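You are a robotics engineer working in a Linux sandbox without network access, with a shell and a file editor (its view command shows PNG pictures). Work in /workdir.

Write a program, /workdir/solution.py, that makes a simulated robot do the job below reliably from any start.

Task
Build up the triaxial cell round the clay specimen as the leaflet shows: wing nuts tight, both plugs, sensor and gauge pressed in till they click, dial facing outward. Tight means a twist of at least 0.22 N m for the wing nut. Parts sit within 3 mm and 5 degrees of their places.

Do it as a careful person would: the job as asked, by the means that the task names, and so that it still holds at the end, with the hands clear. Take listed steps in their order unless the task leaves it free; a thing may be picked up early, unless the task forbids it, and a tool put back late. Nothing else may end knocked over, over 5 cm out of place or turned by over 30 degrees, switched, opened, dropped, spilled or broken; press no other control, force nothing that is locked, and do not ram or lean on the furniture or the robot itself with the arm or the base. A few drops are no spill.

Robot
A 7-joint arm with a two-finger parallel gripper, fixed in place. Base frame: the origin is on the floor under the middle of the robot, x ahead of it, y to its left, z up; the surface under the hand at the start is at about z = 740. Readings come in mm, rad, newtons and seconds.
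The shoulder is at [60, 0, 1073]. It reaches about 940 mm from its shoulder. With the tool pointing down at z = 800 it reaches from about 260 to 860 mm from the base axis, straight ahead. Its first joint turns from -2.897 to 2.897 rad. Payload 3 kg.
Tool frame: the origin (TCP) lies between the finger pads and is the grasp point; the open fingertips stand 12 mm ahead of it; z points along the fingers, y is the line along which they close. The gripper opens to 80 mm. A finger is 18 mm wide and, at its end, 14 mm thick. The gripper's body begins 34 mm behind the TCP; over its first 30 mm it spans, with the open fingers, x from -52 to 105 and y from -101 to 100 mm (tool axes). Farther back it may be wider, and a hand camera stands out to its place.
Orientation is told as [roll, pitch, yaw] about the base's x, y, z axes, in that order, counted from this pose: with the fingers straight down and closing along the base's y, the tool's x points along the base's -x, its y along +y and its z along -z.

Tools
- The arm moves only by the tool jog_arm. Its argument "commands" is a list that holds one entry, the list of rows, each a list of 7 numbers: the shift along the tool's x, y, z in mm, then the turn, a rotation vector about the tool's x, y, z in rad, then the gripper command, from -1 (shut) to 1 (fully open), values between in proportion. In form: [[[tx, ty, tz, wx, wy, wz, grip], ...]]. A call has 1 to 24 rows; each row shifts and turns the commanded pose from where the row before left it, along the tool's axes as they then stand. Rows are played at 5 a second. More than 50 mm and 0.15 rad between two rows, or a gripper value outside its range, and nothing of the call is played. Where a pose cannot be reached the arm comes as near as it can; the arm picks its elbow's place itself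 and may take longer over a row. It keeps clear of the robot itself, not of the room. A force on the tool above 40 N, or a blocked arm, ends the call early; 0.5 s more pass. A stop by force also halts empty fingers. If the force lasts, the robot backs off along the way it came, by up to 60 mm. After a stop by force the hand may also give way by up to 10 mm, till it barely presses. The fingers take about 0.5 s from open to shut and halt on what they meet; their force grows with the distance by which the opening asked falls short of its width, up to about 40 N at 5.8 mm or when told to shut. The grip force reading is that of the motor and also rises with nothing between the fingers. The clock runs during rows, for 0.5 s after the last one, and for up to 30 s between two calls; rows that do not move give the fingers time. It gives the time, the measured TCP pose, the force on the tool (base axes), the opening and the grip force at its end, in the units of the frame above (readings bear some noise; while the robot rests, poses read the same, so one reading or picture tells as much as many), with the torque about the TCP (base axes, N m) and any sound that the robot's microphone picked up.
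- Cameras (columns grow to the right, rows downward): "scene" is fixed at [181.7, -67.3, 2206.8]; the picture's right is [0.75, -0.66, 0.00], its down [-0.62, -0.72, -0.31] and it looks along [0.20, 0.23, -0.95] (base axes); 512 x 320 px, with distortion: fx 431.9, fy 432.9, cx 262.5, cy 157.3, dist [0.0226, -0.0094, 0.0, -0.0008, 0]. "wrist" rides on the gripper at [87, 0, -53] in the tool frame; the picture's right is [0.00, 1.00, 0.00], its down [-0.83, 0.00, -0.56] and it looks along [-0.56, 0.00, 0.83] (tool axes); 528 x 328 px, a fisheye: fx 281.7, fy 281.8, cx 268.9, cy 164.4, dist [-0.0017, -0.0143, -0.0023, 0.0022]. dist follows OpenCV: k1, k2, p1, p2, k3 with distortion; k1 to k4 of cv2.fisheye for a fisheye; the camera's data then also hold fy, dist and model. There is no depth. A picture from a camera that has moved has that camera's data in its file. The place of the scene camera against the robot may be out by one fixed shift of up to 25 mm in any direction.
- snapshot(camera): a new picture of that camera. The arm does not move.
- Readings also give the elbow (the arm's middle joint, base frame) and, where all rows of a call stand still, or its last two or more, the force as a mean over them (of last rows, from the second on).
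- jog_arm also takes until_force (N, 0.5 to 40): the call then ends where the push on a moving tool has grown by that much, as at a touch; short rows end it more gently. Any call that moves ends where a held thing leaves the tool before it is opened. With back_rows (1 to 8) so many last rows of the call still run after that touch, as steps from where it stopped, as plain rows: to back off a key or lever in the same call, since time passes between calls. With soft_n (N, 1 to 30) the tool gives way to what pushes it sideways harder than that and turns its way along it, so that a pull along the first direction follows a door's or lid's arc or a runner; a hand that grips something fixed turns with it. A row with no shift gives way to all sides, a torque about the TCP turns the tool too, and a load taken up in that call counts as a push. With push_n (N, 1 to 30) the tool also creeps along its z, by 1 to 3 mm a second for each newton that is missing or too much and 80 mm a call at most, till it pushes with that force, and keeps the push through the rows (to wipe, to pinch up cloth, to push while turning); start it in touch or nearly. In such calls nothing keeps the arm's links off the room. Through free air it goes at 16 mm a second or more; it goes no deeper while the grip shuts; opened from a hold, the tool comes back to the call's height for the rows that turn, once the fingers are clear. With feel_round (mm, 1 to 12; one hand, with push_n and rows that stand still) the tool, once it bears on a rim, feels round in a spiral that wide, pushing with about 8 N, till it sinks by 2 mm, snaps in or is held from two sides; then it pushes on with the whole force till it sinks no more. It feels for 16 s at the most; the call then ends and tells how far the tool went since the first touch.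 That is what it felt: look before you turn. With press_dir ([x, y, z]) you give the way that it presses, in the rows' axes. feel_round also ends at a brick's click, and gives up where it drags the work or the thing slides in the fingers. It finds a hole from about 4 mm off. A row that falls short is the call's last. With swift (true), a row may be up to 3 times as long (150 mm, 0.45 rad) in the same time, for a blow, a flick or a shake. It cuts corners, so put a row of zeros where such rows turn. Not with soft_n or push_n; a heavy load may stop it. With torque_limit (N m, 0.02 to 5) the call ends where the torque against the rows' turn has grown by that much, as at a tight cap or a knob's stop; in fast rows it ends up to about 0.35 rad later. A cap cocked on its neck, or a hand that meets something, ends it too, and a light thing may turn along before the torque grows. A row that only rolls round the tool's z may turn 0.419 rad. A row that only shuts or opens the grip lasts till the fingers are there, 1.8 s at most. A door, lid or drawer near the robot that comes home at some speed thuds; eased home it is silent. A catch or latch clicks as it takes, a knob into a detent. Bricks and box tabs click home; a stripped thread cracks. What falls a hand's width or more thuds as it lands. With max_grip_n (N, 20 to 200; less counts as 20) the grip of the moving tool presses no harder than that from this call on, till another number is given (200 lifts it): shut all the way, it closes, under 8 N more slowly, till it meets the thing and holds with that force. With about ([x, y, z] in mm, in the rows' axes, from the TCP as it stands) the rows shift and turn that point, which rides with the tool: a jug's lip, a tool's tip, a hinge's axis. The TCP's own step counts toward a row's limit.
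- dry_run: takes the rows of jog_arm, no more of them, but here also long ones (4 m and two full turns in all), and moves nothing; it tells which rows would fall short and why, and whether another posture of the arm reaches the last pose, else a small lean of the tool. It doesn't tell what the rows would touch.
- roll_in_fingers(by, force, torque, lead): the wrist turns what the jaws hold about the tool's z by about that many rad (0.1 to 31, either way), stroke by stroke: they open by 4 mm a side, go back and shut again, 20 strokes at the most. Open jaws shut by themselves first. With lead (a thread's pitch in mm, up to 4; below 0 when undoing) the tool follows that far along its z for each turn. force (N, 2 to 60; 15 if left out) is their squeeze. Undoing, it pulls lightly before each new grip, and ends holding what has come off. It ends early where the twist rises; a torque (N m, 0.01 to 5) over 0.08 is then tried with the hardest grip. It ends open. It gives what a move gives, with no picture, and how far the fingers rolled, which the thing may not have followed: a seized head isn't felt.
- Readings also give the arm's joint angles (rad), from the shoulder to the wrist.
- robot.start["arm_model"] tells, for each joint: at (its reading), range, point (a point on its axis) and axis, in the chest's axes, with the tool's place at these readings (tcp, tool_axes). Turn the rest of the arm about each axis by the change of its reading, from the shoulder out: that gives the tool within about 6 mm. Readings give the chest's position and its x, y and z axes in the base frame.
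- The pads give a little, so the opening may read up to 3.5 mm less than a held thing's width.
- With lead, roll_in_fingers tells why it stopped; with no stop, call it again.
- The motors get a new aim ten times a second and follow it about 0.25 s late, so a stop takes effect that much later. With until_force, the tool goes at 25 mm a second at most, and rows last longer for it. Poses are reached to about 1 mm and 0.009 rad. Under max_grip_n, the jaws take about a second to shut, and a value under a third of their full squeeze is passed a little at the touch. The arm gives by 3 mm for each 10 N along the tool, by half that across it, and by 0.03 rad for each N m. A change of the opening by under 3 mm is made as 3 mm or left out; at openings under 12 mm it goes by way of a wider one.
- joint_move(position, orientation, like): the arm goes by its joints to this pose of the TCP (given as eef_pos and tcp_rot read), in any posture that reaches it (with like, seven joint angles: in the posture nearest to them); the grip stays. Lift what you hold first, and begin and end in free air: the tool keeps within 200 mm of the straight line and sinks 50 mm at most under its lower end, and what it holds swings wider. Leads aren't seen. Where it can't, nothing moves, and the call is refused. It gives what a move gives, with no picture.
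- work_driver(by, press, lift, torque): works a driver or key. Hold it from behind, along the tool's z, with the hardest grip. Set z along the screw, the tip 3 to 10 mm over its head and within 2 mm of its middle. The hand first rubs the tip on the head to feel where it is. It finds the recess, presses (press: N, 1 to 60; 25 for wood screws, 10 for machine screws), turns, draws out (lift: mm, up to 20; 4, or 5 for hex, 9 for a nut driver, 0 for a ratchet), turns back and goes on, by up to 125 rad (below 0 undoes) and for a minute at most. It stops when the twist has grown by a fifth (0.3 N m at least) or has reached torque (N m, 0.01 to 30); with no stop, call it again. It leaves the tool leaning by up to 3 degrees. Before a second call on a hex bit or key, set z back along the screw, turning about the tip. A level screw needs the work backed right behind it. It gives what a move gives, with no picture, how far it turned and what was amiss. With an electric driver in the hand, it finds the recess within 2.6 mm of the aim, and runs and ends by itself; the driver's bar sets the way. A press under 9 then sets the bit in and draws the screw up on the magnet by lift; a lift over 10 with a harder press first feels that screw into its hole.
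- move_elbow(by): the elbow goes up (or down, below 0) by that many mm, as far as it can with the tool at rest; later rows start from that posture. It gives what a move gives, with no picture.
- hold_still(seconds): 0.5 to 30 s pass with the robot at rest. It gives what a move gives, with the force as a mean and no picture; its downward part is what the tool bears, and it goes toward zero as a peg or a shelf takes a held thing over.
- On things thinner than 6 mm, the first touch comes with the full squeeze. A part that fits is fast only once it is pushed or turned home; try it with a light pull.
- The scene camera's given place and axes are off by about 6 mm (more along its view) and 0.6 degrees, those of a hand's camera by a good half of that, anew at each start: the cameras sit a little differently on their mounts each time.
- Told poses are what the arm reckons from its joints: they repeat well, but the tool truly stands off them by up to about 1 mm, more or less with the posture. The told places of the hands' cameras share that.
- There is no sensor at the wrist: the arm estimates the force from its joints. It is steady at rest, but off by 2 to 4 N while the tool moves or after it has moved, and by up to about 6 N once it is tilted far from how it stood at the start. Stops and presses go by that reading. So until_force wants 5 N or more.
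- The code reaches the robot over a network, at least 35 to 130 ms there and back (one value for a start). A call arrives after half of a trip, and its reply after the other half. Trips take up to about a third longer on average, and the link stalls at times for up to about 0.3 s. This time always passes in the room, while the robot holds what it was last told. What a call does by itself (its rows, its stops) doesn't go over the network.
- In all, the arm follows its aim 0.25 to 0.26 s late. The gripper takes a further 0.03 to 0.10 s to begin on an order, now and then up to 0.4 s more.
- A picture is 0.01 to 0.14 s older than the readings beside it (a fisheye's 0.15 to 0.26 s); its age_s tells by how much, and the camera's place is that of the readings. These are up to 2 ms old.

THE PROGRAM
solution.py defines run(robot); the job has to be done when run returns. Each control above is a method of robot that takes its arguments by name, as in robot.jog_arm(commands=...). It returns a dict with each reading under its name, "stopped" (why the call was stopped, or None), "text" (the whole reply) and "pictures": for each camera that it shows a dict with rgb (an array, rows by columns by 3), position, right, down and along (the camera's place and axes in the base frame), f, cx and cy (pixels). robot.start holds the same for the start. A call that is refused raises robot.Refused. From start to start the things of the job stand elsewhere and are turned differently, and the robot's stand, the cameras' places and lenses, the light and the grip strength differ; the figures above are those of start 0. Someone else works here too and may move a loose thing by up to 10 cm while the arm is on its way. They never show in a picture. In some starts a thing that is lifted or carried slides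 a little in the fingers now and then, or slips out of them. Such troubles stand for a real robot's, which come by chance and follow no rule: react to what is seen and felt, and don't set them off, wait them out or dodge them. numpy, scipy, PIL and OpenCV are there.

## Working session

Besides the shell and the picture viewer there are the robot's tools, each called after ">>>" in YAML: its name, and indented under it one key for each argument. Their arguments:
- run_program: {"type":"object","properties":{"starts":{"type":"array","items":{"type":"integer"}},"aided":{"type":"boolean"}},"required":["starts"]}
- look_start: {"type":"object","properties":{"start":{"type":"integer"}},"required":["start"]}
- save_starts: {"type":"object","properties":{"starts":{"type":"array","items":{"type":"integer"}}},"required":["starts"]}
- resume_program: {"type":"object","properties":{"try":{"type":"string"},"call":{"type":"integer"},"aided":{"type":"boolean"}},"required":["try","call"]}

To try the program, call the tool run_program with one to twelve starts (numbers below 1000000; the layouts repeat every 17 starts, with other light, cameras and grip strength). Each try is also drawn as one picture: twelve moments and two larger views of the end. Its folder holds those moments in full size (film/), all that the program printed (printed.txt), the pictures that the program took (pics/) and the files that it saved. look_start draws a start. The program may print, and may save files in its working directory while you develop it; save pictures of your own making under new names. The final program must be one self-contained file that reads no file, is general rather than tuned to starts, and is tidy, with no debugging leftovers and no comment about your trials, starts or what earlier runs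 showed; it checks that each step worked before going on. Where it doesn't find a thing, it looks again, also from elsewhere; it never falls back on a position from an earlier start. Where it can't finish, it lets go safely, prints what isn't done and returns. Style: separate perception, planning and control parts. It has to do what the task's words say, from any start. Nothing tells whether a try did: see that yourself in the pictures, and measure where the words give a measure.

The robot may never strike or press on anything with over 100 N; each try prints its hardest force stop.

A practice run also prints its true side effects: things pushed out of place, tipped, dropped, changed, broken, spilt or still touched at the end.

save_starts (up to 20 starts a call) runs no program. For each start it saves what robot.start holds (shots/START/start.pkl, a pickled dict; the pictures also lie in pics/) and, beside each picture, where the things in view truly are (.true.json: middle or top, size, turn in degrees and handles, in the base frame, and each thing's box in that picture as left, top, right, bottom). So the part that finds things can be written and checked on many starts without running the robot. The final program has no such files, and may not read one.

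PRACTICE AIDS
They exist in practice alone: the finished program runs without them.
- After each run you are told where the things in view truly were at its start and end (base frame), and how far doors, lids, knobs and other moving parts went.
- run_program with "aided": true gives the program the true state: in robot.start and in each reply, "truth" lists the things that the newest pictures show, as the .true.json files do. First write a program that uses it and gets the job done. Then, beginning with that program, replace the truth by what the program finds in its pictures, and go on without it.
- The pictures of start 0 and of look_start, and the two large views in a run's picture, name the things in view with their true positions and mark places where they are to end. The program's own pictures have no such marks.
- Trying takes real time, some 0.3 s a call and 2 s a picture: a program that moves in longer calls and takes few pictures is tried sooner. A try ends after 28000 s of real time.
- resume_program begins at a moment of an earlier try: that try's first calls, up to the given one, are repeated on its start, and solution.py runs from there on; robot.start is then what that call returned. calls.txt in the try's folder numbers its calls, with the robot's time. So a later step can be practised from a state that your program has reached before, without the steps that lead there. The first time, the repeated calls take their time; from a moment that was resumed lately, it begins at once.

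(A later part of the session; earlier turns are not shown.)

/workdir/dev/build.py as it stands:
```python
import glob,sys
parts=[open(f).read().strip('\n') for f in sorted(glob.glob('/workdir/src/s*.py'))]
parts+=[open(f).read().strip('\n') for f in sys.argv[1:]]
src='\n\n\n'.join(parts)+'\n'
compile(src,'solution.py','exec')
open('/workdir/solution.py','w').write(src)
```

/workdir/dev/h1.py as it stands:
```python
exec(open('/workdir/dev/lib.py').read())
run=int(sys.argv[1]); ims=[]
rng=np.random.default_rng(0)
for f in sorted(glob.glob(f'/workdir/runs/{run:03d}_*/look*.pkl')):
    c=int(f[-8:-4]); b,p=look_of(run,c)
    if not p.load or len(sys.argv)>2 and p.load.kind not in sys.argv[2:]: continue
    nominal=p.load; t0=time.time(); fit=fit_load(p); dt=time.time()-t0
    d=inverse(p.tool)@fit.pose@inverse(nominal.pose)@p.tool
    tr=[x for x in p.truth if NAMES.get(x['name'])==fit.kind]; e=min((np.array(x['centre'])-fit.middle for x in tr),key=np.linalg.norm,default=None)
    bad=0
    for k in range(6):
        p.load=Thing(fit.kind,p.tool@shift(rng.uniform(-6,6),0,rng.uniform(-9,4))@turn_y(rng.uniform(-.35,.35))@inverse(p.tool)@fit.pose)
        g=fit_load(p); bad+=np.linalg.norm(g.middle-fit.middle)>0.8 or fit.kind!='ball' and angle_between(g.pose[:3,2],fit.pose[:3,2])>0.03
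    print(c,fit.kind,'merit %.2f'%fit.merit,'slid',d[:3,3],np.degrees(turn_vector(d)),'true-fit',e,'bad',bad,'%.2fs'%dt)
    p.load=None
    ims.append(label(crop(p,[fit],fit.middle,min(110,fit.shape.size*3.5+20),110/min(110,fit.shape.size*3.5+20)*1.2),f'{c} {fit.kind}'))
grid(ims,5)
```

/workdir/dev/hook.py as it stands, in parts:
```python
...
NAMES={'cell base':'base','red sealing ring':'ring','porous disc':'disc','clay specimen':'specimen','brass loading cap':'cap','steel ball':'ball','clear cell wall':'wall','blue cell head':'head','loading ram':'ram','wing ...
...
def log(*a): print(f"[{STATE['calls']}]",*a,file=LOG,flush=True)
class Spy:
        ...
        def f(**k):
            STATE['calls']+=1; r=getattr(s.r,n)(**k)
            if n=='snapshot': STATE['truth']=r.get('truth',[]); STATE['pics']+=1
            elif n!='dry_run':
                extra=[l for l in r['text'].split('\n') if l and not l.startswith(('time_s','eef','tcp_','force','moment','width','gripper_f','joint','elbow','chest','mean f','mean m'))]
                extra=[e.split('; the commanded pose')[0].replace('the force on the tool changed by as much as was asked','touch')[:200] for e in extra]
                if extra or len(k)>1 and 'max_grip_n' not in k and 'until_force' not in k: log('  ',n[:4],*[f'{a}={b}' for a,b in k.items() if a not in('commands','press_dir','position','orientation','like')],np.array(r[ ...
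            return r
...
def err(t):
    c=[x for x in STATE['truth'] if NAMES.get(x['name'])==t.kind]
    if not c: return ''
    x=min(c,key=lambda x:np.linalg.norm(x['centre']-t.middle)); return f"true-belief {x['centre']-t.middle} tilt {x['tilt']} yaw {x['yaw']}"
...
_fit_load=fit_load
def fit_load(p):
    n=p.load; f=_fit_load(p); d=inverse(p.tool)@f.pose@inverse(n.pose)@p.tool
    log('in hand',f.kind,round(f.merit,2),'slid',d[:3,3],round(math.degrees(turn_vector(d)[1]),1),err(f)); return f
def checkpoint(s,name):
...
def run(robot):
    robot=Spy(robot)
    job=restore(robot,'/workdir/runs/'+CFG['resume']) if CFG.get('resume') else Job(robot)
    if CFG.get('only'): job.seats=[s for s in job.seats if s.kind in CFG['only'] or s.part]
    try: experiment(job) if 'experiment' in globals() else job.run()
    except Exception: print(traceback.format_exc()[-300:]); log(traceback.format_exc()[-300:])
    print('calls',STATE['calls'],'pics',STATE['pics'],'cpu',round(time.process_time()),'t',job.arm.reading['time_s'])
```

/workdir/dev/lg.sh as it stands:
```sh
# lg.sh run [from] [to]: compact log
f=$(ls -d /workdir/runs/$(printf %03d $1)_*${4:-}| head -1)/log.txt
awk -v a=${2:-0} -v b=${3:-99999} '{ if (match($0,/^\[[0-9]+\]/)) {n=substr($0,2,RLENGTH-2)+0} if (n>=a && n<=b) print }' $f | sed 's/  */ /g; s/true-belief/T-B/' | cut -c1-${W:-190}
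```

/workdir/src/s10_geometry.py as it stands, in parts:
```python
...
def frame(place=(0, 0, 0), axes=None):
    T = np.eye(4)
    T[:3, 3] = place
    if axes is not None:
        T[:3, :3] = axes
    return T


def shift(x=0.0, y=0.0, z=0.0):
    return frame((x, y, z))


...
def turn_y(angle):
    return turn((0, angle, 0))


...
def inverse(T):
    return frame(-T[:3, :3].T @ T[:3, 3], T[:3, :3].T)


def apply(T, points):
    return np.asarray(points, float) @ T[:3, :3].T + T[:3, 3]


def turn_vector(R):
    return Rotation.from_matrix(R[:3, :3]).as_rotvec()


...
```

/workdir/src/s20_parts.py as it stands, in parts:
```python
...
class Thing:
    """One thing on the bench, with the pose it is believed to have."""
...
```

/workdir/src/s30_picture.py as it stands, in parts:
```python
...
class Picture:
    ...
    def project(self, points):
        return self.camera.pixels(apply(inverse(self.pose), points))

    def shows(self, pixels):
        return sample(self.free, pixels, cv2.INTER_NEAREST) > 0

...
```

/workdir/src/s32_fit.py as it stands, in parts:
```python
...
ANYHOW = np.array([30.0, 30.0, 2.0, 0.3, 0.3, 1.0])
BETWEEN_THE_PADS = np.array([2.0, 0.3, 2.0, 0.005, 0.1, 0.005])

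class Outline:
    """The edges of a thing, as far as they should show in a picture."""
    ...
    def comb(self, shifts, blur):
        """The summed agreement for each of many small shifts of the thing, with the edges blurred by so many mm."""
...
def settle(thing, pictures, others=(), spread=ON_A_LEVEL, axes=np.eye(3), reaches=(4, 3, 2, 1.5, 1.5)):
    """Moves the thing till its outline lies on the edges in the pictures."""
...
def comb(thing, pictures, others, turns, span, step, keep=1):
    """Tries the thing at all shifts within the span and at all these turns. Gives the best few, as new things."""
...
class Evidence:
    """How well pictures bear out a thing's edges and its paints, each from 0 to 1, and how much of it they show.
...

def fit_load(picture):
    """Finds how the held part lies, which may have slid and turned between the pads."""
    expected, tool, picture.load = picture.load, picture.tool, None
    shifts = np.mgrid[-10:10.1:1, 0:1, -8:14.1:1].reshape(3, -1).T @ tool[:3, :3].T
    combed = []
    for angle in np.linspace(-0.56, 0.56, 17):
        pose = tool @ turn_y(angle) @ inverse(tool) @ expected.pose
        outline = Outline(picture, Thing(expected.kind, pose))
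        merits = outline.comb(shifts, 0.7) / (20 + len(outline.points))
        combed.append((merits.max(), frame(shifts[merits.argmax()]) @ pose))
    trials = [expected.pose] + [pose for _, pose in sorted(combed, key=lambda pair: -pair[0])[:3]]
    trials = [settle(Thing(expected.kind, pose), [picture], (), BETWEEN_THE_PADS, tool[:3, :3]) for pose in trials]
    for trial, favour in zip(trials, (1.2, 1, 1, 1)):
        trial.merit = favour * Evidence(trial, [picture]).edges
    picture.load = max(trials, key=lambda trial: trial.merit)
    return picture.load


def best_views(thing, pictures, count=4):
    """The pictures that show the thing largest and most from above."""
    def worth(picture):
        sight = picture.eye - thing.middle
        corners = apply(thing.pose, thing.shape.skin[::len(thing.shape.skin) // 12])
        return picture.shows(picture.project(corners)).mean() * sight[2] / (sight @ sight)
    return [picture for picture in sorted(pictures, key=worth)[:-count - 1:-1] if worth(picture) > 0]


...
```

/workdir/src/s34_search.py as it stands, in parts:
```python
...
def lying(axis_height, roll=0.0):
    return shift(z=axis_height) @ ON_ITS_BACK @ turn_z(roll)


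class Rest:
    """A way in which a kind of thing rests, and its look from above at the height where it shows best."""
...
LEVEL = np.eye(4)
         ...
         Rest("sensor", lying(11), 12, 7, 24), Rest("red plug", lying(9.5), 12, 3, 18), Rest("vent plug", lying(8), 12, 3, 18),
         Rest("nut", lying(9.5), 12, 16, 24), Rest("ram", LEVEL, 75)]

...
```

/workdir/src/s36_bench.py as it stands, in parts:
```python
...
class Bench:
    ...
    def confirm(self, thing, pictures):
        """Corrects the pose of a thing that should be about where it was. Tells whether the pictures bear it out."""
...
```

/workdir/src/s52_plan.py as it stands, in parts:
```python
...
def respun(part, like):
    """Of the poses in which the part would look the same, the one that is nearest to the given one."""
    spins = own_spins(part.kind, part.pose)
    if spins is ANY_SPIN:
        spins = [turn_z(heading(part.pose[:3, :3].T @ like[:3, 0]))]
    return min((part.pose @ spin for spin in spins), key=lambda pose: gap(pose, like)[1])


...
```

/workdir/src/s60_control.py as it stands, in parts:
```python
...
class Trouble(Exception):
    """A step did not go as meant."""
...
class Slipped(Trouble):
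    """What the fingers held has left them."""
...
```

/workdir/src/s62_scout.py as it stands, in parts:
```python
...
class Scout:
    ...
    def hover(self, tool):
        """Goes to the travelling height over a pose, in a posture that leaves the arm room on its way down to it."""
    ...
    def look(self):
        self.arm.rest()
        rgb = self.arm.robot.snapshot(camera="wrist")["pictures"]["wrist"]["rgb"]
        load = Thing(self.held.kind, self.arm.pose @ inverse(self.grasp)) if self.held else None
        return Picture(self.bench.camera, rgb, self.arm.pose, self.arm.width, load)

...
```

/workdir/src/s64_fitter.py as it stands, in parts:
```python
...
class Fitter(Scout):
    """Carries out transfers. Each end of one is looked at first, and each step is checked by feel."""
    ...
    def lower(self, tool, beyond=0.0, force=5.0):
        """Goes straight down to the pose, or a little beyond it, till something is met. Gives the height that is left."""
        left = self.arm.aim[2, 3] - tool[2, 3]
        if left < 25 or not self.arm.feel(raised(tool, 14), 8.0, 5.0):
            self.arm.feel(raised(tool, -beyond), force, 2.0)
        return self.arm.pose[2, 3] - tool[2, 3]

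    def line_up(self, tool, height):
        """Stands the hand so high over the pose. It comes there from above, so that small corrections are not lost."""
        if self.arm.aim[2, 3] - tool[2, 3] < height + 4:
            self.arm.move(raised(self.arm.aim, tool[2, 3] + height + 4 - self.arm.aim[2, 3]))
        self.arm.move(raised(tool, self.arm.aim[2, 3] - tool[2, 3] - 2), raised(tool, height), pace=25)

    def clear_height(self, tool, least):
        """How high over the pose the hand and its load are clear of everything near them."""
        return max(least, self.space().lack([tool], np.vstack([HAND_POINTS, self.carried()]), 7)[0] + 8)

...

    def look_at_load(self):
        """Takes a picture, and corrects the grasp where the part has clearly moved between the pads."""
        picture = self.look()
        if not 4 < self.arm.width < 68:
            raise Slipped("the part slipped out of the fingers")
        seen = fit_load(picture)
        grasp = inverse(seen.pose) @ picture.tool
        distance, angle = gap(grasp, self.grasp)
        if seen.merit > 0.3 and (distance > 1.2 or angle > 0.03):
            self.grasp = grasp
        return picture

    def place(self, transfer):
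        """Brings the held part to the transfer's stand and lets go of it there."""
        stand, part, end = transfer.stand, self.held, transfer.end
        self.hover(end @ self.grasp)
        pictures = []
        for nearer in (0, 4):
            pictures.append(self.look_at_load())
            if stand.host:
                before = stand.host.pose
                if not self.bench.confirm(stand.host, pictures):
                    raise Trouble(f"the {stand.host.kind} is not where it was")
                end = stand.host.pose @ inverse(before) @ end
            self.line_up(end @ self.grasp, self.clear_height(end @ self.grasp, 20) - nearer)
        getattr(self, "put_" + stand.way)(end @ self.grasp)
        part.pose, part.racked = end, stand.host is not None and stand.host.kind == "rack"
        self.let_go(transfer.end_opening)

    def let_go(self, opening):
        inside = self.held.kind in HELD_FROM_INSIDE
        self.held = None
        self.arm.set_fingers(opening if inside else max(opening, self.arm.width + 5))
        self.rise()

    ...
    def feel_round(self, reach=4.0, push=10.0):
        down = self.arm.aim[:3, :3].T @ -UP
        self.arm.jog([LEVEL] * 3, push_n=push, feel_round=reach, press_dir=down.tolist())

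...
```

```bash
cd /workdir; bash dev/lg.sh 30 215 | grep -v 'confirm base True'
```

```text
[215] picked True 36.3
[219] in hand disc 0.59 slid [-1.2 0. 1. ] -1.6 T-B [1.7 1.3 1. ] tilt 1 yaw 84.0
[222] in hand disc 0.72 slid [ 0. 0.1 -0.7] 1.7 T-B [1.2 0.9 0.4] tilt 2 yaw 84.0
[224] jog_ until_force=5.0 [415.9 420.8 887. ] F [-0.1, 0.8, 1.4] w 36.3 ['stopped in row 10: touch']
[224] lower left -0.7 xy off [-0. 0.3]
[226] CHECKPOINT upper disc t 286.8 cpu 8
[226] PICK cap [214.6 289. 750. ] cost 15 tilt 16 16 -> set base w 38.0 True 49.0
[232] confirm cap True 0.63 moved [ 0. -0.1 0. ] 0.0 T-B [0.4 0.1 0. ] tilt 0 yaw -118.0
[235] confirm cap True 0.86 moved [ 0. -0. -0.] 0.001 T-B [0.3 0.1 0. ] tilt 0 yaw -118.0
[240] lower left 0.0 xy off [-0.1 -0.2]
[242] picked True 37.3
[246] in hand cap 0.82 slid [-0.8 -0. 0.7] 0.1 T-B [-0.8 -0.8 0.8] tilt 0 yaw -134.0
[250] in hand cap 0.82 slid [-0.8 -0. 0.7] 0.3 T-B [-0.4 -0.5 0.2] tilt 0 yaw -134.0
[252] jog_ until_force=5.0 [415.3 420.7 897.1] F [-1.6, 0.8, 0.5] w 37.3 ['stopped in row 10: touch']
[252] lower left 0.1 xy off [0.3 0.9]
[254] CHECKPOINT loading cap t 323.1 cpu 10
[254] PICK ball [327.1 153.8 747. ] cost 14 tilt 24 24 -> drop base w 14.0 True 25.0
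[260] confirm ball True 0.41 moved [-0.6 -1.1 0. ] 0.0 T-B [0.5 0.2 0. ] tilt 0 yaw 178.0
[263] confirm ball True 0.36 moved [-0.2 -0.1 0. ] 2.094 T-B [0.8 0.4 0. ] tilt 0 yaw 178.0
[268] lower left -0.6 xy off [0.3 0.1]
[270] picked True 12.6
[274] in hand ball 0.3 slid [ 2.8 0. 13.9] 5.2 T-B [ 2.2 1.9 13.2] tilt 1 yaw -169.0
[278] in hand ball 0.62 slid [ 7.6 -0.1 12.8] 24.8 T-B [-4.2 -3.6 27. ] tilt 5 yaw -169.0
[281] lower left 0.1 xy off [ 0. -0.1]
[282] jog_ max_grip_n=200.0 [422.2 426.3 942.9] F [-0.9, 1.1, -0.5] w 24.5 ['heard: thud']
[283] CHECKPOINT ball t 362.7 cpu 12
[283] PICK wall [271.7 554.2 812.5] cost 14 tilt 0 0 -> slide base w 66.3 True 50.9
[288] confirm wall True 0.19 moved [-0.1 -0.1 0. ] 0.033 T-B [ 0.4 -0.1 -0.5] tilt 0 yaw -87.0
[292] confirm wall True 0.28 moved [-0.1 -0.2 0. ] 0.04 T-B [ 0.4 0.1 -0.5] tilt 0 yaw -87.0
[297] lower left 0.4 xy off [ 0.1 -1. ]
[299] picked True 65.9
[303] in hand wall 0.42 slid [-0.5 -0. -0.4] 0.0 T-B [ 0.4 -0. 0.4] tilt 0 yaw -114.0
[306] in hand wall 0.54 slid [-0.4 0. -0.3] 0.2 T-B [ 0.1 0.3 -0.3] tilt 0 yaw -114.0
[309] jog_ until_force=5.0 [414.7 420.5 909.1] F [-0.7, -0.3, 0.4] w 65.9 ['stopped in row 10: touch']
[309] lower left -0.2 xy off [0.2 0.9]
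[311] CHECKPOINT cell wall t 401.0 cpu 14
[311] PICK head [174.8 784.4 763. ] cost 12 tilt 8 8 -> slide base w 32.0 True 43.0
[317] confirm head True 0.6 moved [ 0.3 -0. 0. ] 0.001 T-B [-0.1 -0.3 -0. ] tilt 0 yaw -82.0
[320] confirm head True 0.91 moved [0. 0.1 0. ] 0.0 T-B [-0.1 -0.4 -0. ] tilt 0 yaw -82.0
[324] lower left -0.6 xy off [ 0.1 -0.4]
[326] picked True 30.9
[330] in hand head 1.07 slid [-0.1 0.2 0.1] 0.3 T-B [-0.4 -0.8 -0.1] tilt 0 yaw -46.0
[333] in hand head 1.06 slid [-0.1 0.2 0.1] 0.3 T-B [0.3 0. 0.6] tilt 0 yaw -47.0
[336] jog_ until_force=5.0 [414.8 419.6 945.7] F [0.7, 0.2, -7.0] w 30.9 ['stopped in row 11: touch']
[336] lower left 5.4 xy off [-0.1 0.4]
[337] jog_ push_n=10.0 feel_round=4.0 [415.6 418.3 940.3] F [1.5, 8.8, 0.1] w 30.9 ['the tool went since the first touch: [0.6, -2.0, 0.1]']
[338] jog_ until_force=5.0 [415.6 418.3 940.3] F [1.6, 6.6, -3.9] w 30.9 ['stopped in row 2: touch']
[338] lower left -0.0 xy off [0. 0.]
[340] CHECKPOINT cell head t 456.0 cpu 16
[340] PICK nut [609.4 278.6 749.5] cost 40 tilt 0 0 -> set None w 45.6 False 56.6
[345] confirm nut True 0.36 moved [-0.9 0.5 0. ] 0.012 T-B [ 0.5 0.1 -0.5] tilt 90 yaw -92.0
[348] confirm nut True 0.53 moved [ 0.1 -0.2 0. ] 0.0 T-B [ 0.4 0.2 -0.5] tilt 90 yaw -92.0
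[353] lower left -0.1 xy off [-0.2 -0.2]
[355] picked True 44.3
[359] in hand nut 0.39 slid [-0.3 -0.3 -0.2] -0.4 T-B [-0.4 0. 0.1] tilt 90 yaw 152.0
[362] in hand nut 0.32 slid [ 0.9 -0.4 -1.2] -2.0 T-B [ 0.1 1.3 -1.4] tilt 90 yaw 152.0
[364] jog_ until_force=5.0 [244. 592.1 752.9] F [-0.3, -0.1, 0.5] w 44.3 ['stopped in row 11: touch']
[364] lower left 1.1 xy off [0.7 0.6]
[366] PICK nut [240. 585. 749.5] cost 26 tilt 30 47 -> set None w 45.6 False 56.6
[372] confirm nut True 0.21 moved [-2. 1.4 0.1] 2.794 T-B [ 0.7 1.2 -0.1] tilt 90 yaw 152.0
[372] picked False 80.0
[372] PICK nut [237.3 586.8 749.1] cost 26 tilt 30 50 -> set None w 45.6 False 56.6
[377] confirm nut True 0.37 moved [ 0.3 0.2 -0. ] 0.01 T-B [ 0.6 1. -0.1] tilt 90 yaw 152.0
[380] confirm nut True 0.54 moved [-0.2 -0.1 -0. ] 0.001 T-B [ 0.7 1.1 -0.1] tilt 90 yaw 152.0
[385] lower left -0.1 xy off [0.2 0.3]
[387] picked True 43.2
[391] in hand nut 0.46 slid [ 0.8 -0.1 -0.7] -1.4 T-B [ 0.4 0.2 -0. ] tilt 12 yaw 3.0
[394] in hand nut 0.47 slid [ 2. -0.1 -1.5] -2.2 T-B [ 0.2 0.4 -1.9] tilt 12 yaw 3.0
[396] jog_ until_force=5.0 [223. 587.7 760. ] F [-1.3, 0.6, 5.0] w 43.2 ['stopped in row 10: touch']
[396] lower left 1.3 xy off [0.3 0.1]
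[398] PICK nut [225. 582.4 753.7] cost 26 tilt 37 37 -> set None w 45.6 False 56.6
[403] confirm nut False 0.02 moved [0. 0. 0.] 0.0 T-B [ 1. 2.6 -1.7] tilt 0 yaw 1.0
[403] picked False 80.0
[403] PICK nut [453. 90.9 749.5] cost 28 tilt 30 47 -> set None w 45.6 False 56.6
[408] confirm nut True 0.24 moved [ 0.4 0.6 -0. ] 0.063 T-B [ 0.3 -1.5 -0.5] tilt 90 yaw -3.0
[411] confirm nut True 0.46 moved [0.1 0. 0. ] 0.002 T-B [ 0.3 -1.6 -0.5] tilt 90 yaw -3.0
[416] lower left 0.5 xy off [0.1 0.1]
[418] picked True 44.5
[422] in hand nut 0.72 slid [-1.1 0.1 0.7] 2.9 T-B [0.6 0.4 1.3] tilt 13 yaw -60.0
[425] in hand nut 0.66 slid [ 1.3 0. -1. ] -0.6 T-B [ 0.1 -0.1 0.1] tilt 16 yaw -60.0
[427] jog_ until_force=5.0 [227.9 586.3 774.2] F [-1.6, 0.4, -1.3] w 44.5 ['stopped in row 5: touch']
[427] lower left 13.6 xy off [1.1 0.4]
[427] TROUBLE place the nut does not come to rest at its height
[427] 
 getattr(self, "put_" + stand.way)(end @ self.grasp)
 ~~~~~~~~~~~~~~~~~~~~~~~~~~~~~~~~~^^^^^^^^^^^^^^^^^^
 File "solution.py", line 2131, in put_set
 raise Trouble(f"the {self.held.kind} does not come to rest at its height")
<run_path>.Trouble: the nut does not come to rest at its height
```

```bash
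cd /workdir; python3 dev/h1.py 30 | cut -c1-150
```

```text
138 ring merit 0.97 slid [-0.24 -0.07 -0.52] [ 0.02 -0.38  0.  ] true-fit [ 1.03 -0.01 -0.03] bad 0 0.19s
141 ring merit 1.04 slid [-0.22 -0.02 -0.37] [ 0.06 -0.39  0.  ] true-fit [0.28 0.31 0.63] bad 0 0.18s
166 disc merit 0.68 slid [-0.47  0.1   0.55] [ 0.1  -1.51  0.  ] true-fit [1.62 1.35 0.26] bad 4 0.08s
169 disc merit 0.66 slid [-1.7   0.06  1.  ] [-0.02  1.18  0.  ] true-fit [1.37 1.56 1.27] bad 5 0.09s
192 specimen merit 0.97 slid [-0.32 -0.03  0.21] [ 0.05 -0.59  0.  ] true-fit [0.97 0.94 1.11] bad 0 0.13s
195 specimen merit 0.97 slid [-0.83  0.   -0.11] [ 0.09  0.21 -0.  ] true-fit [0.67 0.74 0.29] bad 0 0.15s
219 disc merit 0.59 slid [-1.22  0.04  1.03] [ 0.04 -1.63 -0.  ] true-fit [1.73 1.29 1.03] bad 5 0.11s
222 disc merit 0.72 slid [ 0.02  0.09 -0.69] [ 0.07  1.71 -0.01] true-fit [1.18 0.91 0.35] bad 2 0.09s
246 cap merit 0.82 slid [-0.78 -0.03  0.68] [-0.04  0.13 -0.01] true-fit [-0.83 -0.82  0.76] bad 0 0.11s
250 cap merit 0.82 slid [-0.78 -0.01  0.65] [-0.06  0.27 -0.02] true-fit [-0.41 -0.53  0.24] bad 0 0.12s
274 ball merit 0.30 slid [ 2.81  0.04 13.9 ] [ 0.    5.19 -0.  ] true-fit [ 2.17  1.91 13.21] bad 6 0.04s
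278 ball merit 0.62 slid [ 7.6  -0.08 12.84] [ 0.01 24.76 -0.01] true-fit [-4.24 -3.6  26.99] bad 6 0.06s
303 wall merit 0.42 slid [-0.47 -0.01 -0.36] [0.28 0.04 0.  ] true-fit [ 0.38 -0.03  0.45] bad 1 0.20s
306 wall merit 0.54 slid [-0.43  0.05 -0.28] [0.31 0.19 0.  ] true-fit [ 0.06  0.29 -0.28] bad 2 0.16s
330 head merit 1.07 slid [-0.11  0.16  0.06] [ 0.01  0.3  -0.08] true-fit [-0.35 -0.76 -0.05] bad 0 0.14s
333 head merit 1.06 slid [-0.1   0.15  0.07] [-0.    0.3  -0.09] true-fit [0.34 0.04 0.55] bad 0 0.18s
359 nut merit 0.39 slid [-0.28 -0.31 -0.24] [-0.04 -0.39 -0.18] true-fit [-0.43  0.03  0.1 ] bad 1 0.15s
362 nut merit 0.32 slid [ 0.92 -0.38 -1.2 ] [ 0.   -1.98 -0.05] true-fit [ 0.07  1.31 -1.38] bad 2 0.16s
391 nut merit 0.46 slid [ 0.79 -0.06 -0.69] [ 0.15 -1.4  -0.1 ] true-fit [ 0.43  0.17 -0.02] bad 5 0.14s
394 nut merit 0.47 slid [ 1.97 -0.09 -1.52] [ 0.06 -2.16 -0.04] true-fit [ 0.2   0.41 -1.88] bad 1 0.16s
422 nut merit 0.72 slid [-1.15  0.12  0.72] [-0.11  2.88  0.11] true-fit [0.58 0.39 1.27] bad 6 0.14s
425 nut merit 0.66 slid [ 1.35  0.05 -1.03] [-0.03 -0.6   0.07] true-fit [ 0.13 -0.07  0.09] bad 6 0.15s
```

View /workdir/dev/out.png

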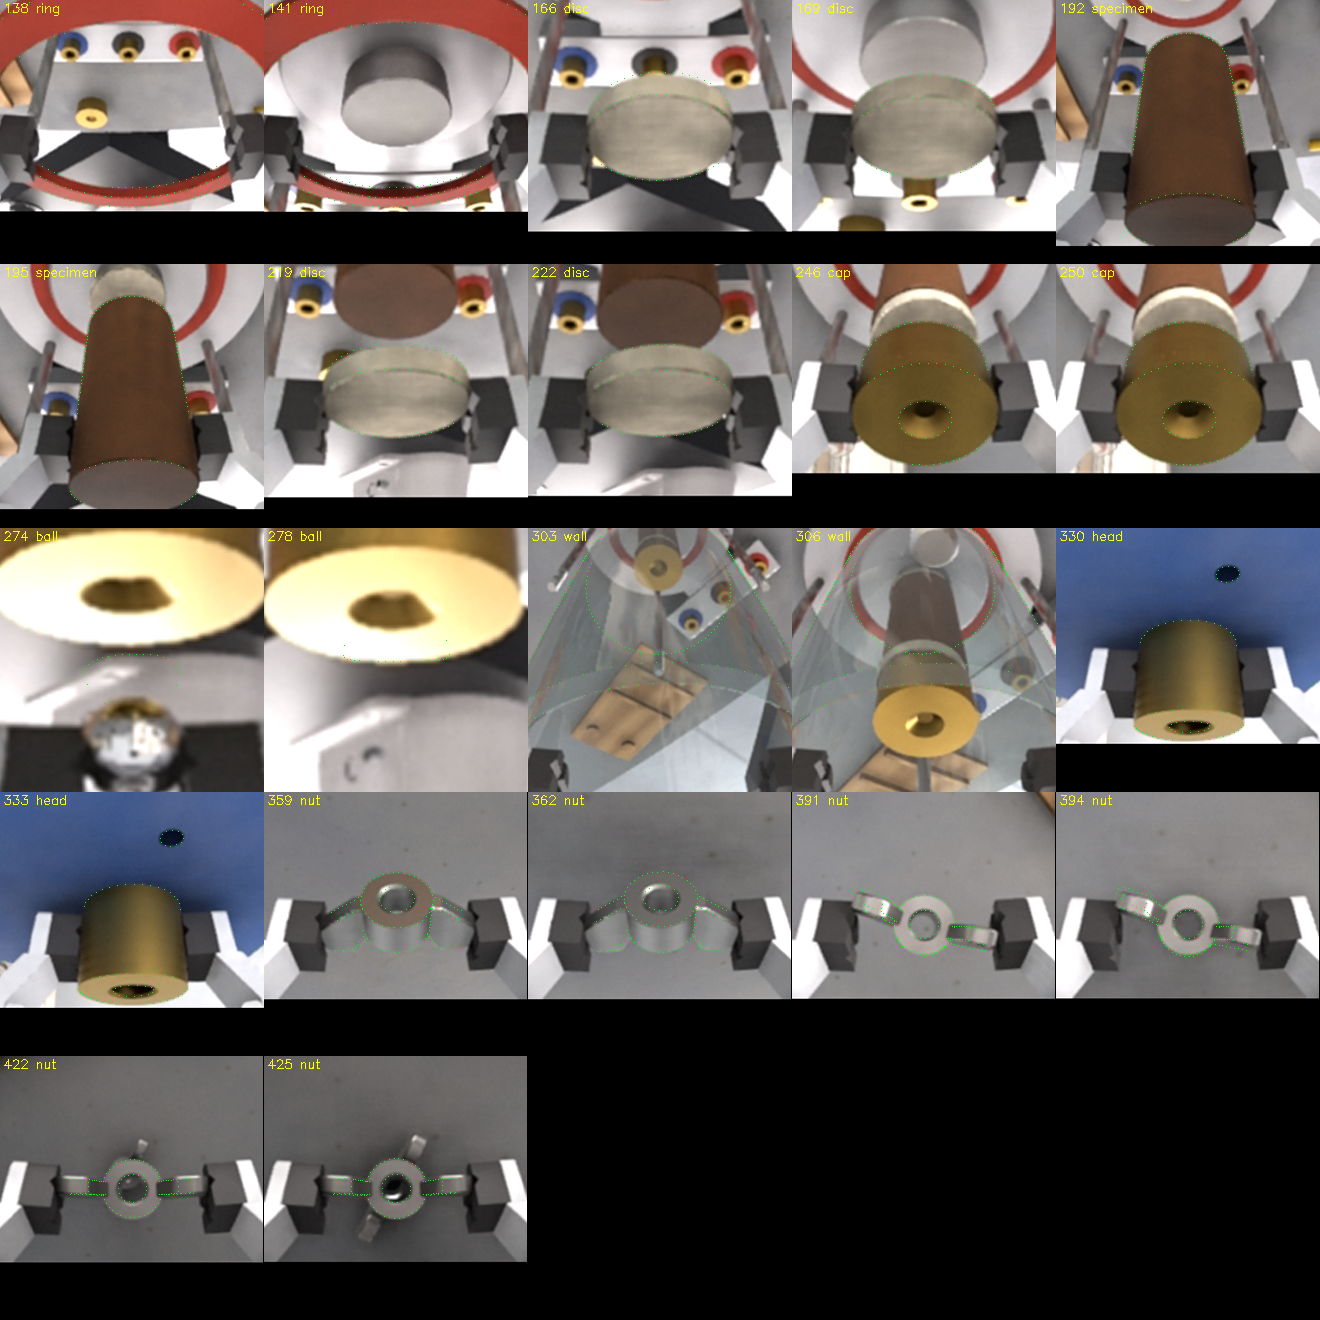

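```bash
cd /workdir; python3 - <<'EOF'
p='src/s32_fit.py'; s=open(p).read()
a=s.index('def fit_load('); b=s.index('def best_views(')
s=s[:a]+'''def fit_load(picture):
    """How the held part lies. It is taken to have slid or turned between the pads only where that clearly shows."""
    expected, tool, picture.load = picture.load, picture.tool, None
    shifts = np.mgrid[-10:10.1:1, 0:1, -8:14.1:1].reshape(3, -1).T @ tool[:3, :3].T
    combed = []
    for angle in np.linspace(-0.56, 0.56, 17):
        pose = tool @ turn_y(angle) @ inverse(tool) @ expected.pose
        outline = Outline(picture, Thing(expected.kind, pose))
        merits = outline.comb(shifts, 0.7) / (20 + len(outline.points))
        combed.append((merits.max(), frame(shifts[merits.argmax()]) @ pose))
    trials = [expected.pose] + [pose for _, pose in sorted(combed, key=lambda pair: -pair[0])[:5]]
    trials = [settle(Thing(expected.kind, pose), [picture], (), BETWEEN_THE_PADS, tool[:3, :3]) for pose in trials]
    for trial, favour in zip(trials, [1.3] + [1] * 5):
        trial.merit = favour * 1.5 * Evidence(trial, [picture]).merit
    best = max(trials, key=lambda trial: trial.merit)
    moved = np.linalg.norm(np.subtract(*(picture.project(apply(t.pose, best.shape.skin)) for t in (best, expected))), axis=1)
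    picture.load = best if best.merit > 0.25 and np.percentile(moved, 80) > 3.5 and best.kind != "ball" else expected
    return picture.load


'''+s[b:]
s=s.replace('BETWEEN_THE_PADS = np.array([2.0, 0.3, 2.0, 0.005, 0.1, 0.005])','BETWEEN_THE_PADS = np.array([1.0, 0.3, 1.0, 0.005, 0.1, 0.005])')
open(p,'w').write(s)

p='src/s64_fitter.py'; s=open(p).read()
a=s.index('    def look_at_load('); b=s.index('    def let_go(')
s=s[:a]+'''    def look_at_load(self):
        """Takes a picture, and corrects the grasp where the part has moved between the pads."""
        picture = self.look()
        if not 4 < self.arm.width < 68:
            raise Slipped("the part slipped out of the fingers")
        self.grasp = inverse(fit_load(picture).pose) @ picture.tool
        return picture

    def place(self, transfer):
        """Brings the held part to the transfer's stand and lets go of it there."""
        stand, part, change, pictures = transfer.stand, self.held, LEVEL, []
        self.hover(transfer.end @ self.grasp)
        for nearer in (0, 4):
            pictures.append(self.look_at_load())
            if stand.host:
                before = stand.host.pose
                if not self.bench.confirm(stand.host, pictures):
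                    raise Trouble(f"the {stand.host.kind} is not where it was")
                change = stand.host.pose @ inverse(before) @ change
            tool = change @ transfer.end @ self.grasp
            self.line_up(tool, self.clear_height(tool, 20) - nearer)
        getattr(self, "put_" + stand.way)(tool)
        part.pose = change @ respun(Thing(part.kind, stand.pose), transfer.end)
        part.racked = stand.host is not None and stand.host.kind == "rack"
        self.let_go(transfer.end_opening)

'''+s[b:]
open(p,'w').write(s)

p='src/s34_search.py'; s=open(p).read()
s=s.replace('''Rest("nut", lying(9.5), 12, 16, 24), ''','''Rest("nut", lying(9.5), 12, 16, 24), Rest("nut", LEVEL, 12, 7, 14), ''')
open(p,'w').write(s)

p='dev/hook.py'; s=open(p).read()
s=s.replace("""log('in hand',f.kind,round(f.merit,2),'slid',d[:3,3],round(math.degrees(turn_vector(d)[1]),1),err(f)); return f""","""log('in hand',f.kind,*(() if f is n else ('SLID',round(f.merit,2),d[:3,3],round(math.degrees(turn_vector(d)[1]),1),'nominal',err(n),'fit')),err(f)); return f""")
open(p,'w').write(s)
EOF
cat > dev/e1.py <<'EOF'
def truth_now(job,kind,near):
    job.look()
    c=[x for x in STATE['truth'] if NAMES.get(x['name'])==kind]
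    x=min(c,key=lambda x:np.linalg.norm(np.array(x['centre'])-near)); return np.array(x['centre']),x['tilt'],x['yaw']
def _screw(s,tool):
    arm=s.arm; rod=(tool@inverse(s.grasp))[:3,3]
    for off in ((0,0),(1,0),(0,-1),(-1.5,0),(0,2),(2.5,0),(0,-3),(0,0)):
        t=shift(*off)@tool; s.line_up(t,8)
        left=s.lower(t,8)
        c=truth_now(s,'nut',rod)
        log('EXP off',off,'foot',round(left+191,1),'true',c[0]-rod,c[1:],'F',arm.reading['force'])
        if left>1.2:
            s.feel_round(3,8); c=truth_now(s,'nut',rod); log('   felt: foot',round(arm.pose[2,3]-tool[2,3]+191,1),'xy',(arm.pose-tool)[:2,3],c[0]-rod,c[1:])
    raise SystemError
Fitter.put_screw=_screw
def experiment(job): job.run()
EOF
python3 dev/build.py dev/hook.py dev/e1.py; echo '{"resume":"030_start64/cp340.pkl","save":true}' > dev/cfg.json
```

```text
(no output)
```

>>> resume_program:
  try: "030_start64"
  call: 340
  aided: true

```text
start 64: the program ran to its end; ended at 656 s after 138 calls; force stops 1, the hardest at 40 N; side effects: cell nut is still touched; picture: runs/031_start64/film.png
truly, at the start (base frame, mm): cell base middle [397.0, 402.0, 837.0], turned -46.0 degrees; red sealing ring middle [159.0, 434.0, 759.0], turned -36.0 degrees; porous disc middle [33.0, 480.0, 760.0], turned -36.0 degrees; clay specimen middle [645.0, 231.0, 778.0], turned -134.0 degrees; porous disc middle [74.0, 538.0, 760.0], turned -36.0 degrees; brass loading cap middle [215.0, 289.0, 750.0], turned -118.0 degrees; steel ball middle [327.0, 153.0, 747.0], turned 178.0 degrees; clear cell wall middle [272.0, 554.0, 812.0], turned -87.0 degrees; blue cell head middle [175.0, 784.0, 763.0], turned -82.0 degrees; loading ram middle [486.0, 299.0, 778.0], turned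 -24.0 degrees; wing nut middle [609.0, 279.0, 749.0], turned -92.0 degrees; wing nut middle [453.0, 90.0, 749.0], turned -3.0 degrees; wing nut middle [527.0, 107.0, 749.0], turned -14.0 degrees; wing nut middle [609.0, -49.0, 749.0], turned -88.0 degrees; yellow vent plug middle [361.0, 119.0, 748.0], turned -42.0 degrees; blue pressure sensor middle [563.0, 36.0, 751.0], turned 164.0 degrees
truly, at the end (base frame, mm): cell base middle [400.0, 397.0, 837.0], turned -48.0 degrees; red sealing ring middle [419.0, 415.0, 764.0], turned -8.0 degrees; clay specimen middle [419.0, 417.0, 835.0], turned -76.0 degrees; porous disc middle [420.0, 419.0, 793.0], turned -37.0 degrees; brass loading cap middle [215.0, 298.0, 750.0], turned -109.0 degrees; clear cell wall middle [419.0, 415.0, 839.0], turned -114.0 degrees; blue cell head middle [420.0, 415.0, 929.0], turned -48.0 degrees; loading ram middle [486.0, 299.0, 778.0], turned -24.0 degrees; wing nut middle [494.0, 411.0, 943.0], turned -23.0 degrees; wing nut middle [453.0, 90.0, 749.0], turned -3.0 degrees; wing nut middle [527.0, 107.0, 749.0], turned -14.0 degrees; wing nut middle [609.0, -49.0, 749.0], turned -88.0 degrees; yellow vent plug middle [361.0, 119.0, 748.0], turned -42.0 degrees; blue pressure sensor middle [563.0, 36.0, 751.0], turned 164.0 degrees; pressure gauge middle [725.0, 66.0, 751.0], turned 5.0 degrees; red blanking plug middle [467.0, 190.0, 750.0], turned 151.0 degrees
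^^
  File "solution.py", line 2245, in new
    try: r=old(s,*a,**k)
           ~~~^^^^^^^^^^
  File "solution.py", line 2117, in place
    getattr(self, "put_" + stand.way)(tool)
    ~~~~~~~~~~~~~~~~~~~~~~~~~~~~~~~~~^^^^^^
  File "solution.py", line 2304, in _screw
    raise SystemError
SystemError

calls 478 pics 26 cpu 35 t 655.5
```

```bash
cd /workdir; W=230 bash dev/lg.sh 31 | grep -v 'confirm base True' | head -70; grep -n "cap\|ball" runs/030_start64/log.txt | head -3; grep -c . runs/030_start64/calls.txt; sed -n '225,245p' runs/030_start64/calls.txt | tr '\n' ';'
```

```text
[341] PICK nut [609.4 278.6 749.5] cost 40 tilt 0 0 -> set None w 45.6 False 56.6
[346] confirm nut True 0.37 moved [-0.7 0.6 0. ] 0.009 T-B [ 0.3 -0.1 -0.5] tilt 90 yaw -92.0
[349] confirm nut True 0.53 moved [-0. -0.3 0. ] 0.005 T-B [ 0.3 0.3 -0.5] tilt 90 yaw -92.0
[354] lower left -0.4 xy off [-0.4 0.8]
[356] picked True 44.5
[360] in hand nut T-B [ 0.1 -0.3 0.8] tilt 90 yaw 152.0
[363] in hand nut T-B [-0.2 0.2 1.2] tilt 90 yaw 152.0
[366] jog_ until_force=5.0 [243.3 590.3 752.5] F [-0.8, -0.1, 1.4] w 44.5 ['stopped in row 11: touch']
[366] lower left -1.2 xy off [ 0. -0.4]
[368] PICK nut [240. 585. 749.5] cost 26 tilt 30 47 -> set None w 45.6 False 56.6
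[374] confirm nut True 0.22 moved [-2.7 -0.8 -0.1] 2.79 T-B [0.4 1.4 0.3] tilt 90 yaw 152.0
[374] picked False 80.0
[374] PICK nut [236.6 584.6 748.7] cost 26 tilt 30 51 -> set None w 45.6 False 56.6
[379] confirm nut True 0.34 moved [-0.2 0.2 0. ] 0.009 T-B [0.5 1.3 0.3] tilt 90 yaw 152.0
[382] confirm nut True 0.52 moved [-0.2 -0.2 0. ] 0.001 T-B [0.7 1.5 0.3] tilt 90 yaw 152.0
[386] lower left 0.2 xy off [-0.1 -0.3]
[388] picked True 43.2
[392] in hand nut T-B [-0.8 0.5 1.6] tilt 10 yaw 3.0
[395] in hand nut T-B [0.3 0.1 1.6] tilt 10 yaw 3.0
[398] jog_ until_force=5.0 [222.4 588.6 759. ] F [-1.2, 1.3, 4.5] w 43.2 ['stopped in row 11: touch']
[398] lower left -1.5 xy off [0.1 0.2]
[400] PICK nut [225. 585. 751.9] cost 12 tilt 0 0 -> screw head w 19.0 True 30.0
[405] confirm nut True 0.27 moved [-0.2 -1.1 0. ] 0.084 T-B [1.2 0.1 0.1] tilt 0 yaw 3.0
[408] confirm nut True 0.51 moved [-0. 0.3 0. ] 0.019 T-B [ 1.2 -0.1 0.1] tilt 0 yaw 3.0
[412] lower left -0.2 xy off [-0.2 0.2]
[414] picked True 17.9
[418] in hand nut T-B [ 1. -0.4 0.6] tilt 0 yaw -3.0
[418] confirm head True 0.21 moved [-0.4 -1. -0. ] 0.012 T-B [ 0.4 0.6 -0. ] tilt 0 yaw -46.0
[422] in hand nut T-B [1. 0.2 0.6] tilt 0 yaw -2.0
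[422] confirm head True 0.44 moved [-0. -0.1 -0. ] 0.001 T-B [ 0.4 0.7 -0. ] tilt 0 yaw -46.0
[426] jog_ until_force=5.0 [490.2 417. 945.5] F [2.8, 1.5, 0.3] w 17.9 ['stopped in row 6: touch']
[426] lower left 0.5 xy off [0.8 0.5]
[428] EXP off (0, 0) foot 191.5 true [ 1.4 0.5 12. ] (0, -6.0) F [2.3, 0.8, 0.5]
[431] jog_ until_force=5.0 [490.4 416.2 945.4] F [-0.5, -0.8, 0.6] w 17.9 ['stopped in row 6: touch']
[431] lower left 0.4 xy off [ 0. -0.3]
[433] EXP off (1, 0) foot 191.4 true [ 1.4 -0.5 12. ] (0, -6.0) F [-0.4, -0.6, 0.5]
[436] jog_ until_force=5.0 [490.5 415.6 945.4] F [0.5, -0.3, -0.5] w 17.9 ['stopped in row 6: touch']
[436] lower left 0.4 xy off [1.1 0.1]
[438] EXP off (0, -1) foot 191.4 true [ 1.4 -0.5 12. ] (0, -7.0) F [2.8, 0.8, -0.7]
[441] jog_ until_force=5.0 [488.1 417.1 947.2] F [0.0, -0.4, -0.7] w 17.9 ['stopped in row 6: touch']
[441] lower left 2.2 xy off [0.2 0.6]
[443] EXP off (-1.5, 0) foot 193.2 true [-0.6 0.5 14. ] (0, -7.0) F [0.1, -0.4, -0.6]
[444] jog_ push_n=8 feel_round=3 [490.5 414.4 945.1] F [-0.2, 1.4, 0.4] w 17.0 ['the tool went since the first touch: [2.4, -2.9, -2.1]', 'stopped in row 3: it sank and bears again, or is held from two sides']
[446] felt: foot 191.1 xy [ 1.1 -2.1] [ 2.4 -2.5 12. ] (0, -26.0)
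[449] jog_ until_force=5.0 [489.3 418.3 947. ] F [-1.2, -0.1, 1.6] w 17.0 ['stopped in row 5: touch']
[449] lower left 2.0 xy off [-0.1 -0.2]
[451] EXP off (0, 2) foot 193.0 true [ 1.4 1.5 14. ] (0, -25.0) F [-1.1, -0.1, 1.5]
[452] jog_ push_n=8 feel_round=3 [491.7 414.1 944.9] F [0.3, 0.8, 0.5] w 17.0 ['the tool went since the first touch: [2.3, -4.2, -1.9]', 'stopped in row 3: it sank and bears again, or is held from two sides']
[454] felt: foot 190.9 xy [ 2.3 -2.4] [ 2.4 -2.5 12. ] (0, -24.0)
[457] jog_ until_force=5.0 [491.5 416.2 947. ] F [-0.2, -0.6, 0.5] w 17.0 ['stopped in row 5: touch']
[457] lower left 2.0 xy off [-0.4 -0.3]
[459] EXP off (2.5, 0) foot 193.0 true [ 2.4 -0.5 14. ] (0, -24.0) F [0.0, -0.6, 0.2]
[460] jog_ push_n=8 feel_round=3 [492.5 413.8 944.8] F [0.3, 0.2, 0.4] w 17.0 ['the tool went since the first touch: [0.7, -2.3, -1.9]', 'stopped in row 3: it sank and bears again, or is held from two sides']
[462] felt: foot 190.8 xy [ 3.1 -2.7] [ 3.4 -2.5 12. ] (0, -24.0)
[465] jog_ until_force=5.0 [489.4 413.8 946.7] F [0.1, -0.2, 1.4] w 17.0 ['stopped in row 6: touch']
[465] lower left 1.7 xy off [0. 0.3]
[467] EXP off (0, -3) foot 192.7 true [ 0.4 -2.5 14. ] (0, -24.0) F [0.4, -0.1, 0.9]
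[468] jog_ push_n=8 feel_round=3 [491.1 413.2 944.6] F [0.9, 0.9, 0.0] w 17.0 ['the tool went since the first touch: [1.7, -0.8, -1.8]', 'stopped in row 3: it sank and bears again, or is held from two sides']
[470] felt: foot 190.6 xy [ 1.7 -3.3] [ 3.4 -3.5 12. ] (0, -23.0)
[473] jog_ until_force=5.0 [489.2 416.1 947. ] F [-0.6, 0.6, 0.4] w 17.0 ['stopped in row 5: touch']
[473] lower left 2.0 xy off [-0.2 -0.4]
[475] EXP off (0, 0) foot 193.0 true [ 1.4 -0.5 14. ] (0, -23.0) F [-0.5, 0.6, 0.3]
[476] jog_ push_n=8 feel_round=3 [492.1 411.5 944.9] F [2.8, -0.2, -0.4] w 17.0 ['the tool went since the first touch: [2.8, -4.9, -1.9]', 'stops so far: 1, the hardest at 40 N', 'stopped in row 3: the force on the tool passed its
[477] hold seconds=0.5 [492.1 411.6 944.9] F [0.9, -3.5, -0.5] w 17.0 ['stops so far: 1, the hardest at 40 N']
[478] felt: foot 190.9 xy [ 2.7 -4.9] [ 4.4 -5.5 12. ] (0, -23.0)
[478] ^^
 File "solution.py", line 2245, in new
 try: r=old(s,*a,**k)
 ~~~^^^^^^^^^^
 File "solution.py", line 2117, in place
49:[226] PICK cap [214.6 289.  750. ] cost 15 tilt 16 16 -> set base w 38.0 True 49.0
50:[232] confirm cap True 0.63 moved [ 0.  -0.1  0. ] 0.0 true-belief [0.4 0.1 0. ] tilt 0 yaw -118.0
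51:[235] confirm cap True 0.86 moved [ 0. -0. -0.] 0.001 true-belief [0.3 0.1 0. ] tilt 0 yaw -118.0
427
225 285.6 s jog_arm;226 286.8 s jog_arm;227 288.5 s jog_arm;228 288.6 s dry_run;229 294.0 s jog_arm;230 294.8 s jog_arm;231 295.8 s hold_still;232 295.9 s snapshot;233 298.1 s jog_arm;234 299.2 s hold_still;235 299.2 s snapshot;236 300.1 s jog_arm;237 300.8 s jog_arm;238 302.2 s jog_arm;239 303.4 s jog_arm;240 305.5 s jog_arm;241 306.9 s jog_arm;242 309.5 s jog_arm;243 309.8 s dry_run;244 312.5 s jog_arm;245 313.6 s hold_still;
```

```bash
cd /workdir; head -3 runs/031_start64/calls.txt; sed -n '240,243p' runs/031_start64/calls.txt; ls runs/031_start64/film runs/031_start64 | head -30 | tr '\n' ' '; tail -3 runs/028_start64/calls.txt; head -c 600 runs/031_start64/printed.txt
```

```text
1 0.1 s dry_run
2 3.8 s jog_arm
3 4.9 s hold_still
240 305.9 s jog_arm
241 307.2 s jog_arm
242 309.5 s jog_arm
243 309.8 s dry_run
runs/031_start64: calls.txt film film.png log.txt look0346.pkl look0349.pkl look0360.pkl look0363.pkl look0374.pkl look0379.pkl look0382.pkl look0392.pkl look0395.pkl look0405.pkl look0408.pkl look0418.pkl look0422.pkl look0428.pkl look0433.pkl look0438.pkl look0443.pkl look0446.pkl look0451.pkl look0454.pkl look0459.pkl look0462.pkl look0467.pkl look0470.pkl look0475.pkl 225 288.4 s jog_arm
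226 289.8 s jog_arm
227 291.4 s jog_arm
^^
  File "solution.py", line 2245, in new
    try: r=old(s,*a,**k)
           ~~~^^^^^^^^^^
  File "solution.py", line 2117, in place
    getattr(self, "put_" + stand.way)(tool)
    ~~~~~~~~~~~~~~~~~~~~~~~~~~~~~~~~~^^^^^^
  File "solution.py", line 2304, in _screw
    raise SystemError
SystemError

calls 478 pics 26 cpu 35 t 655.5
```

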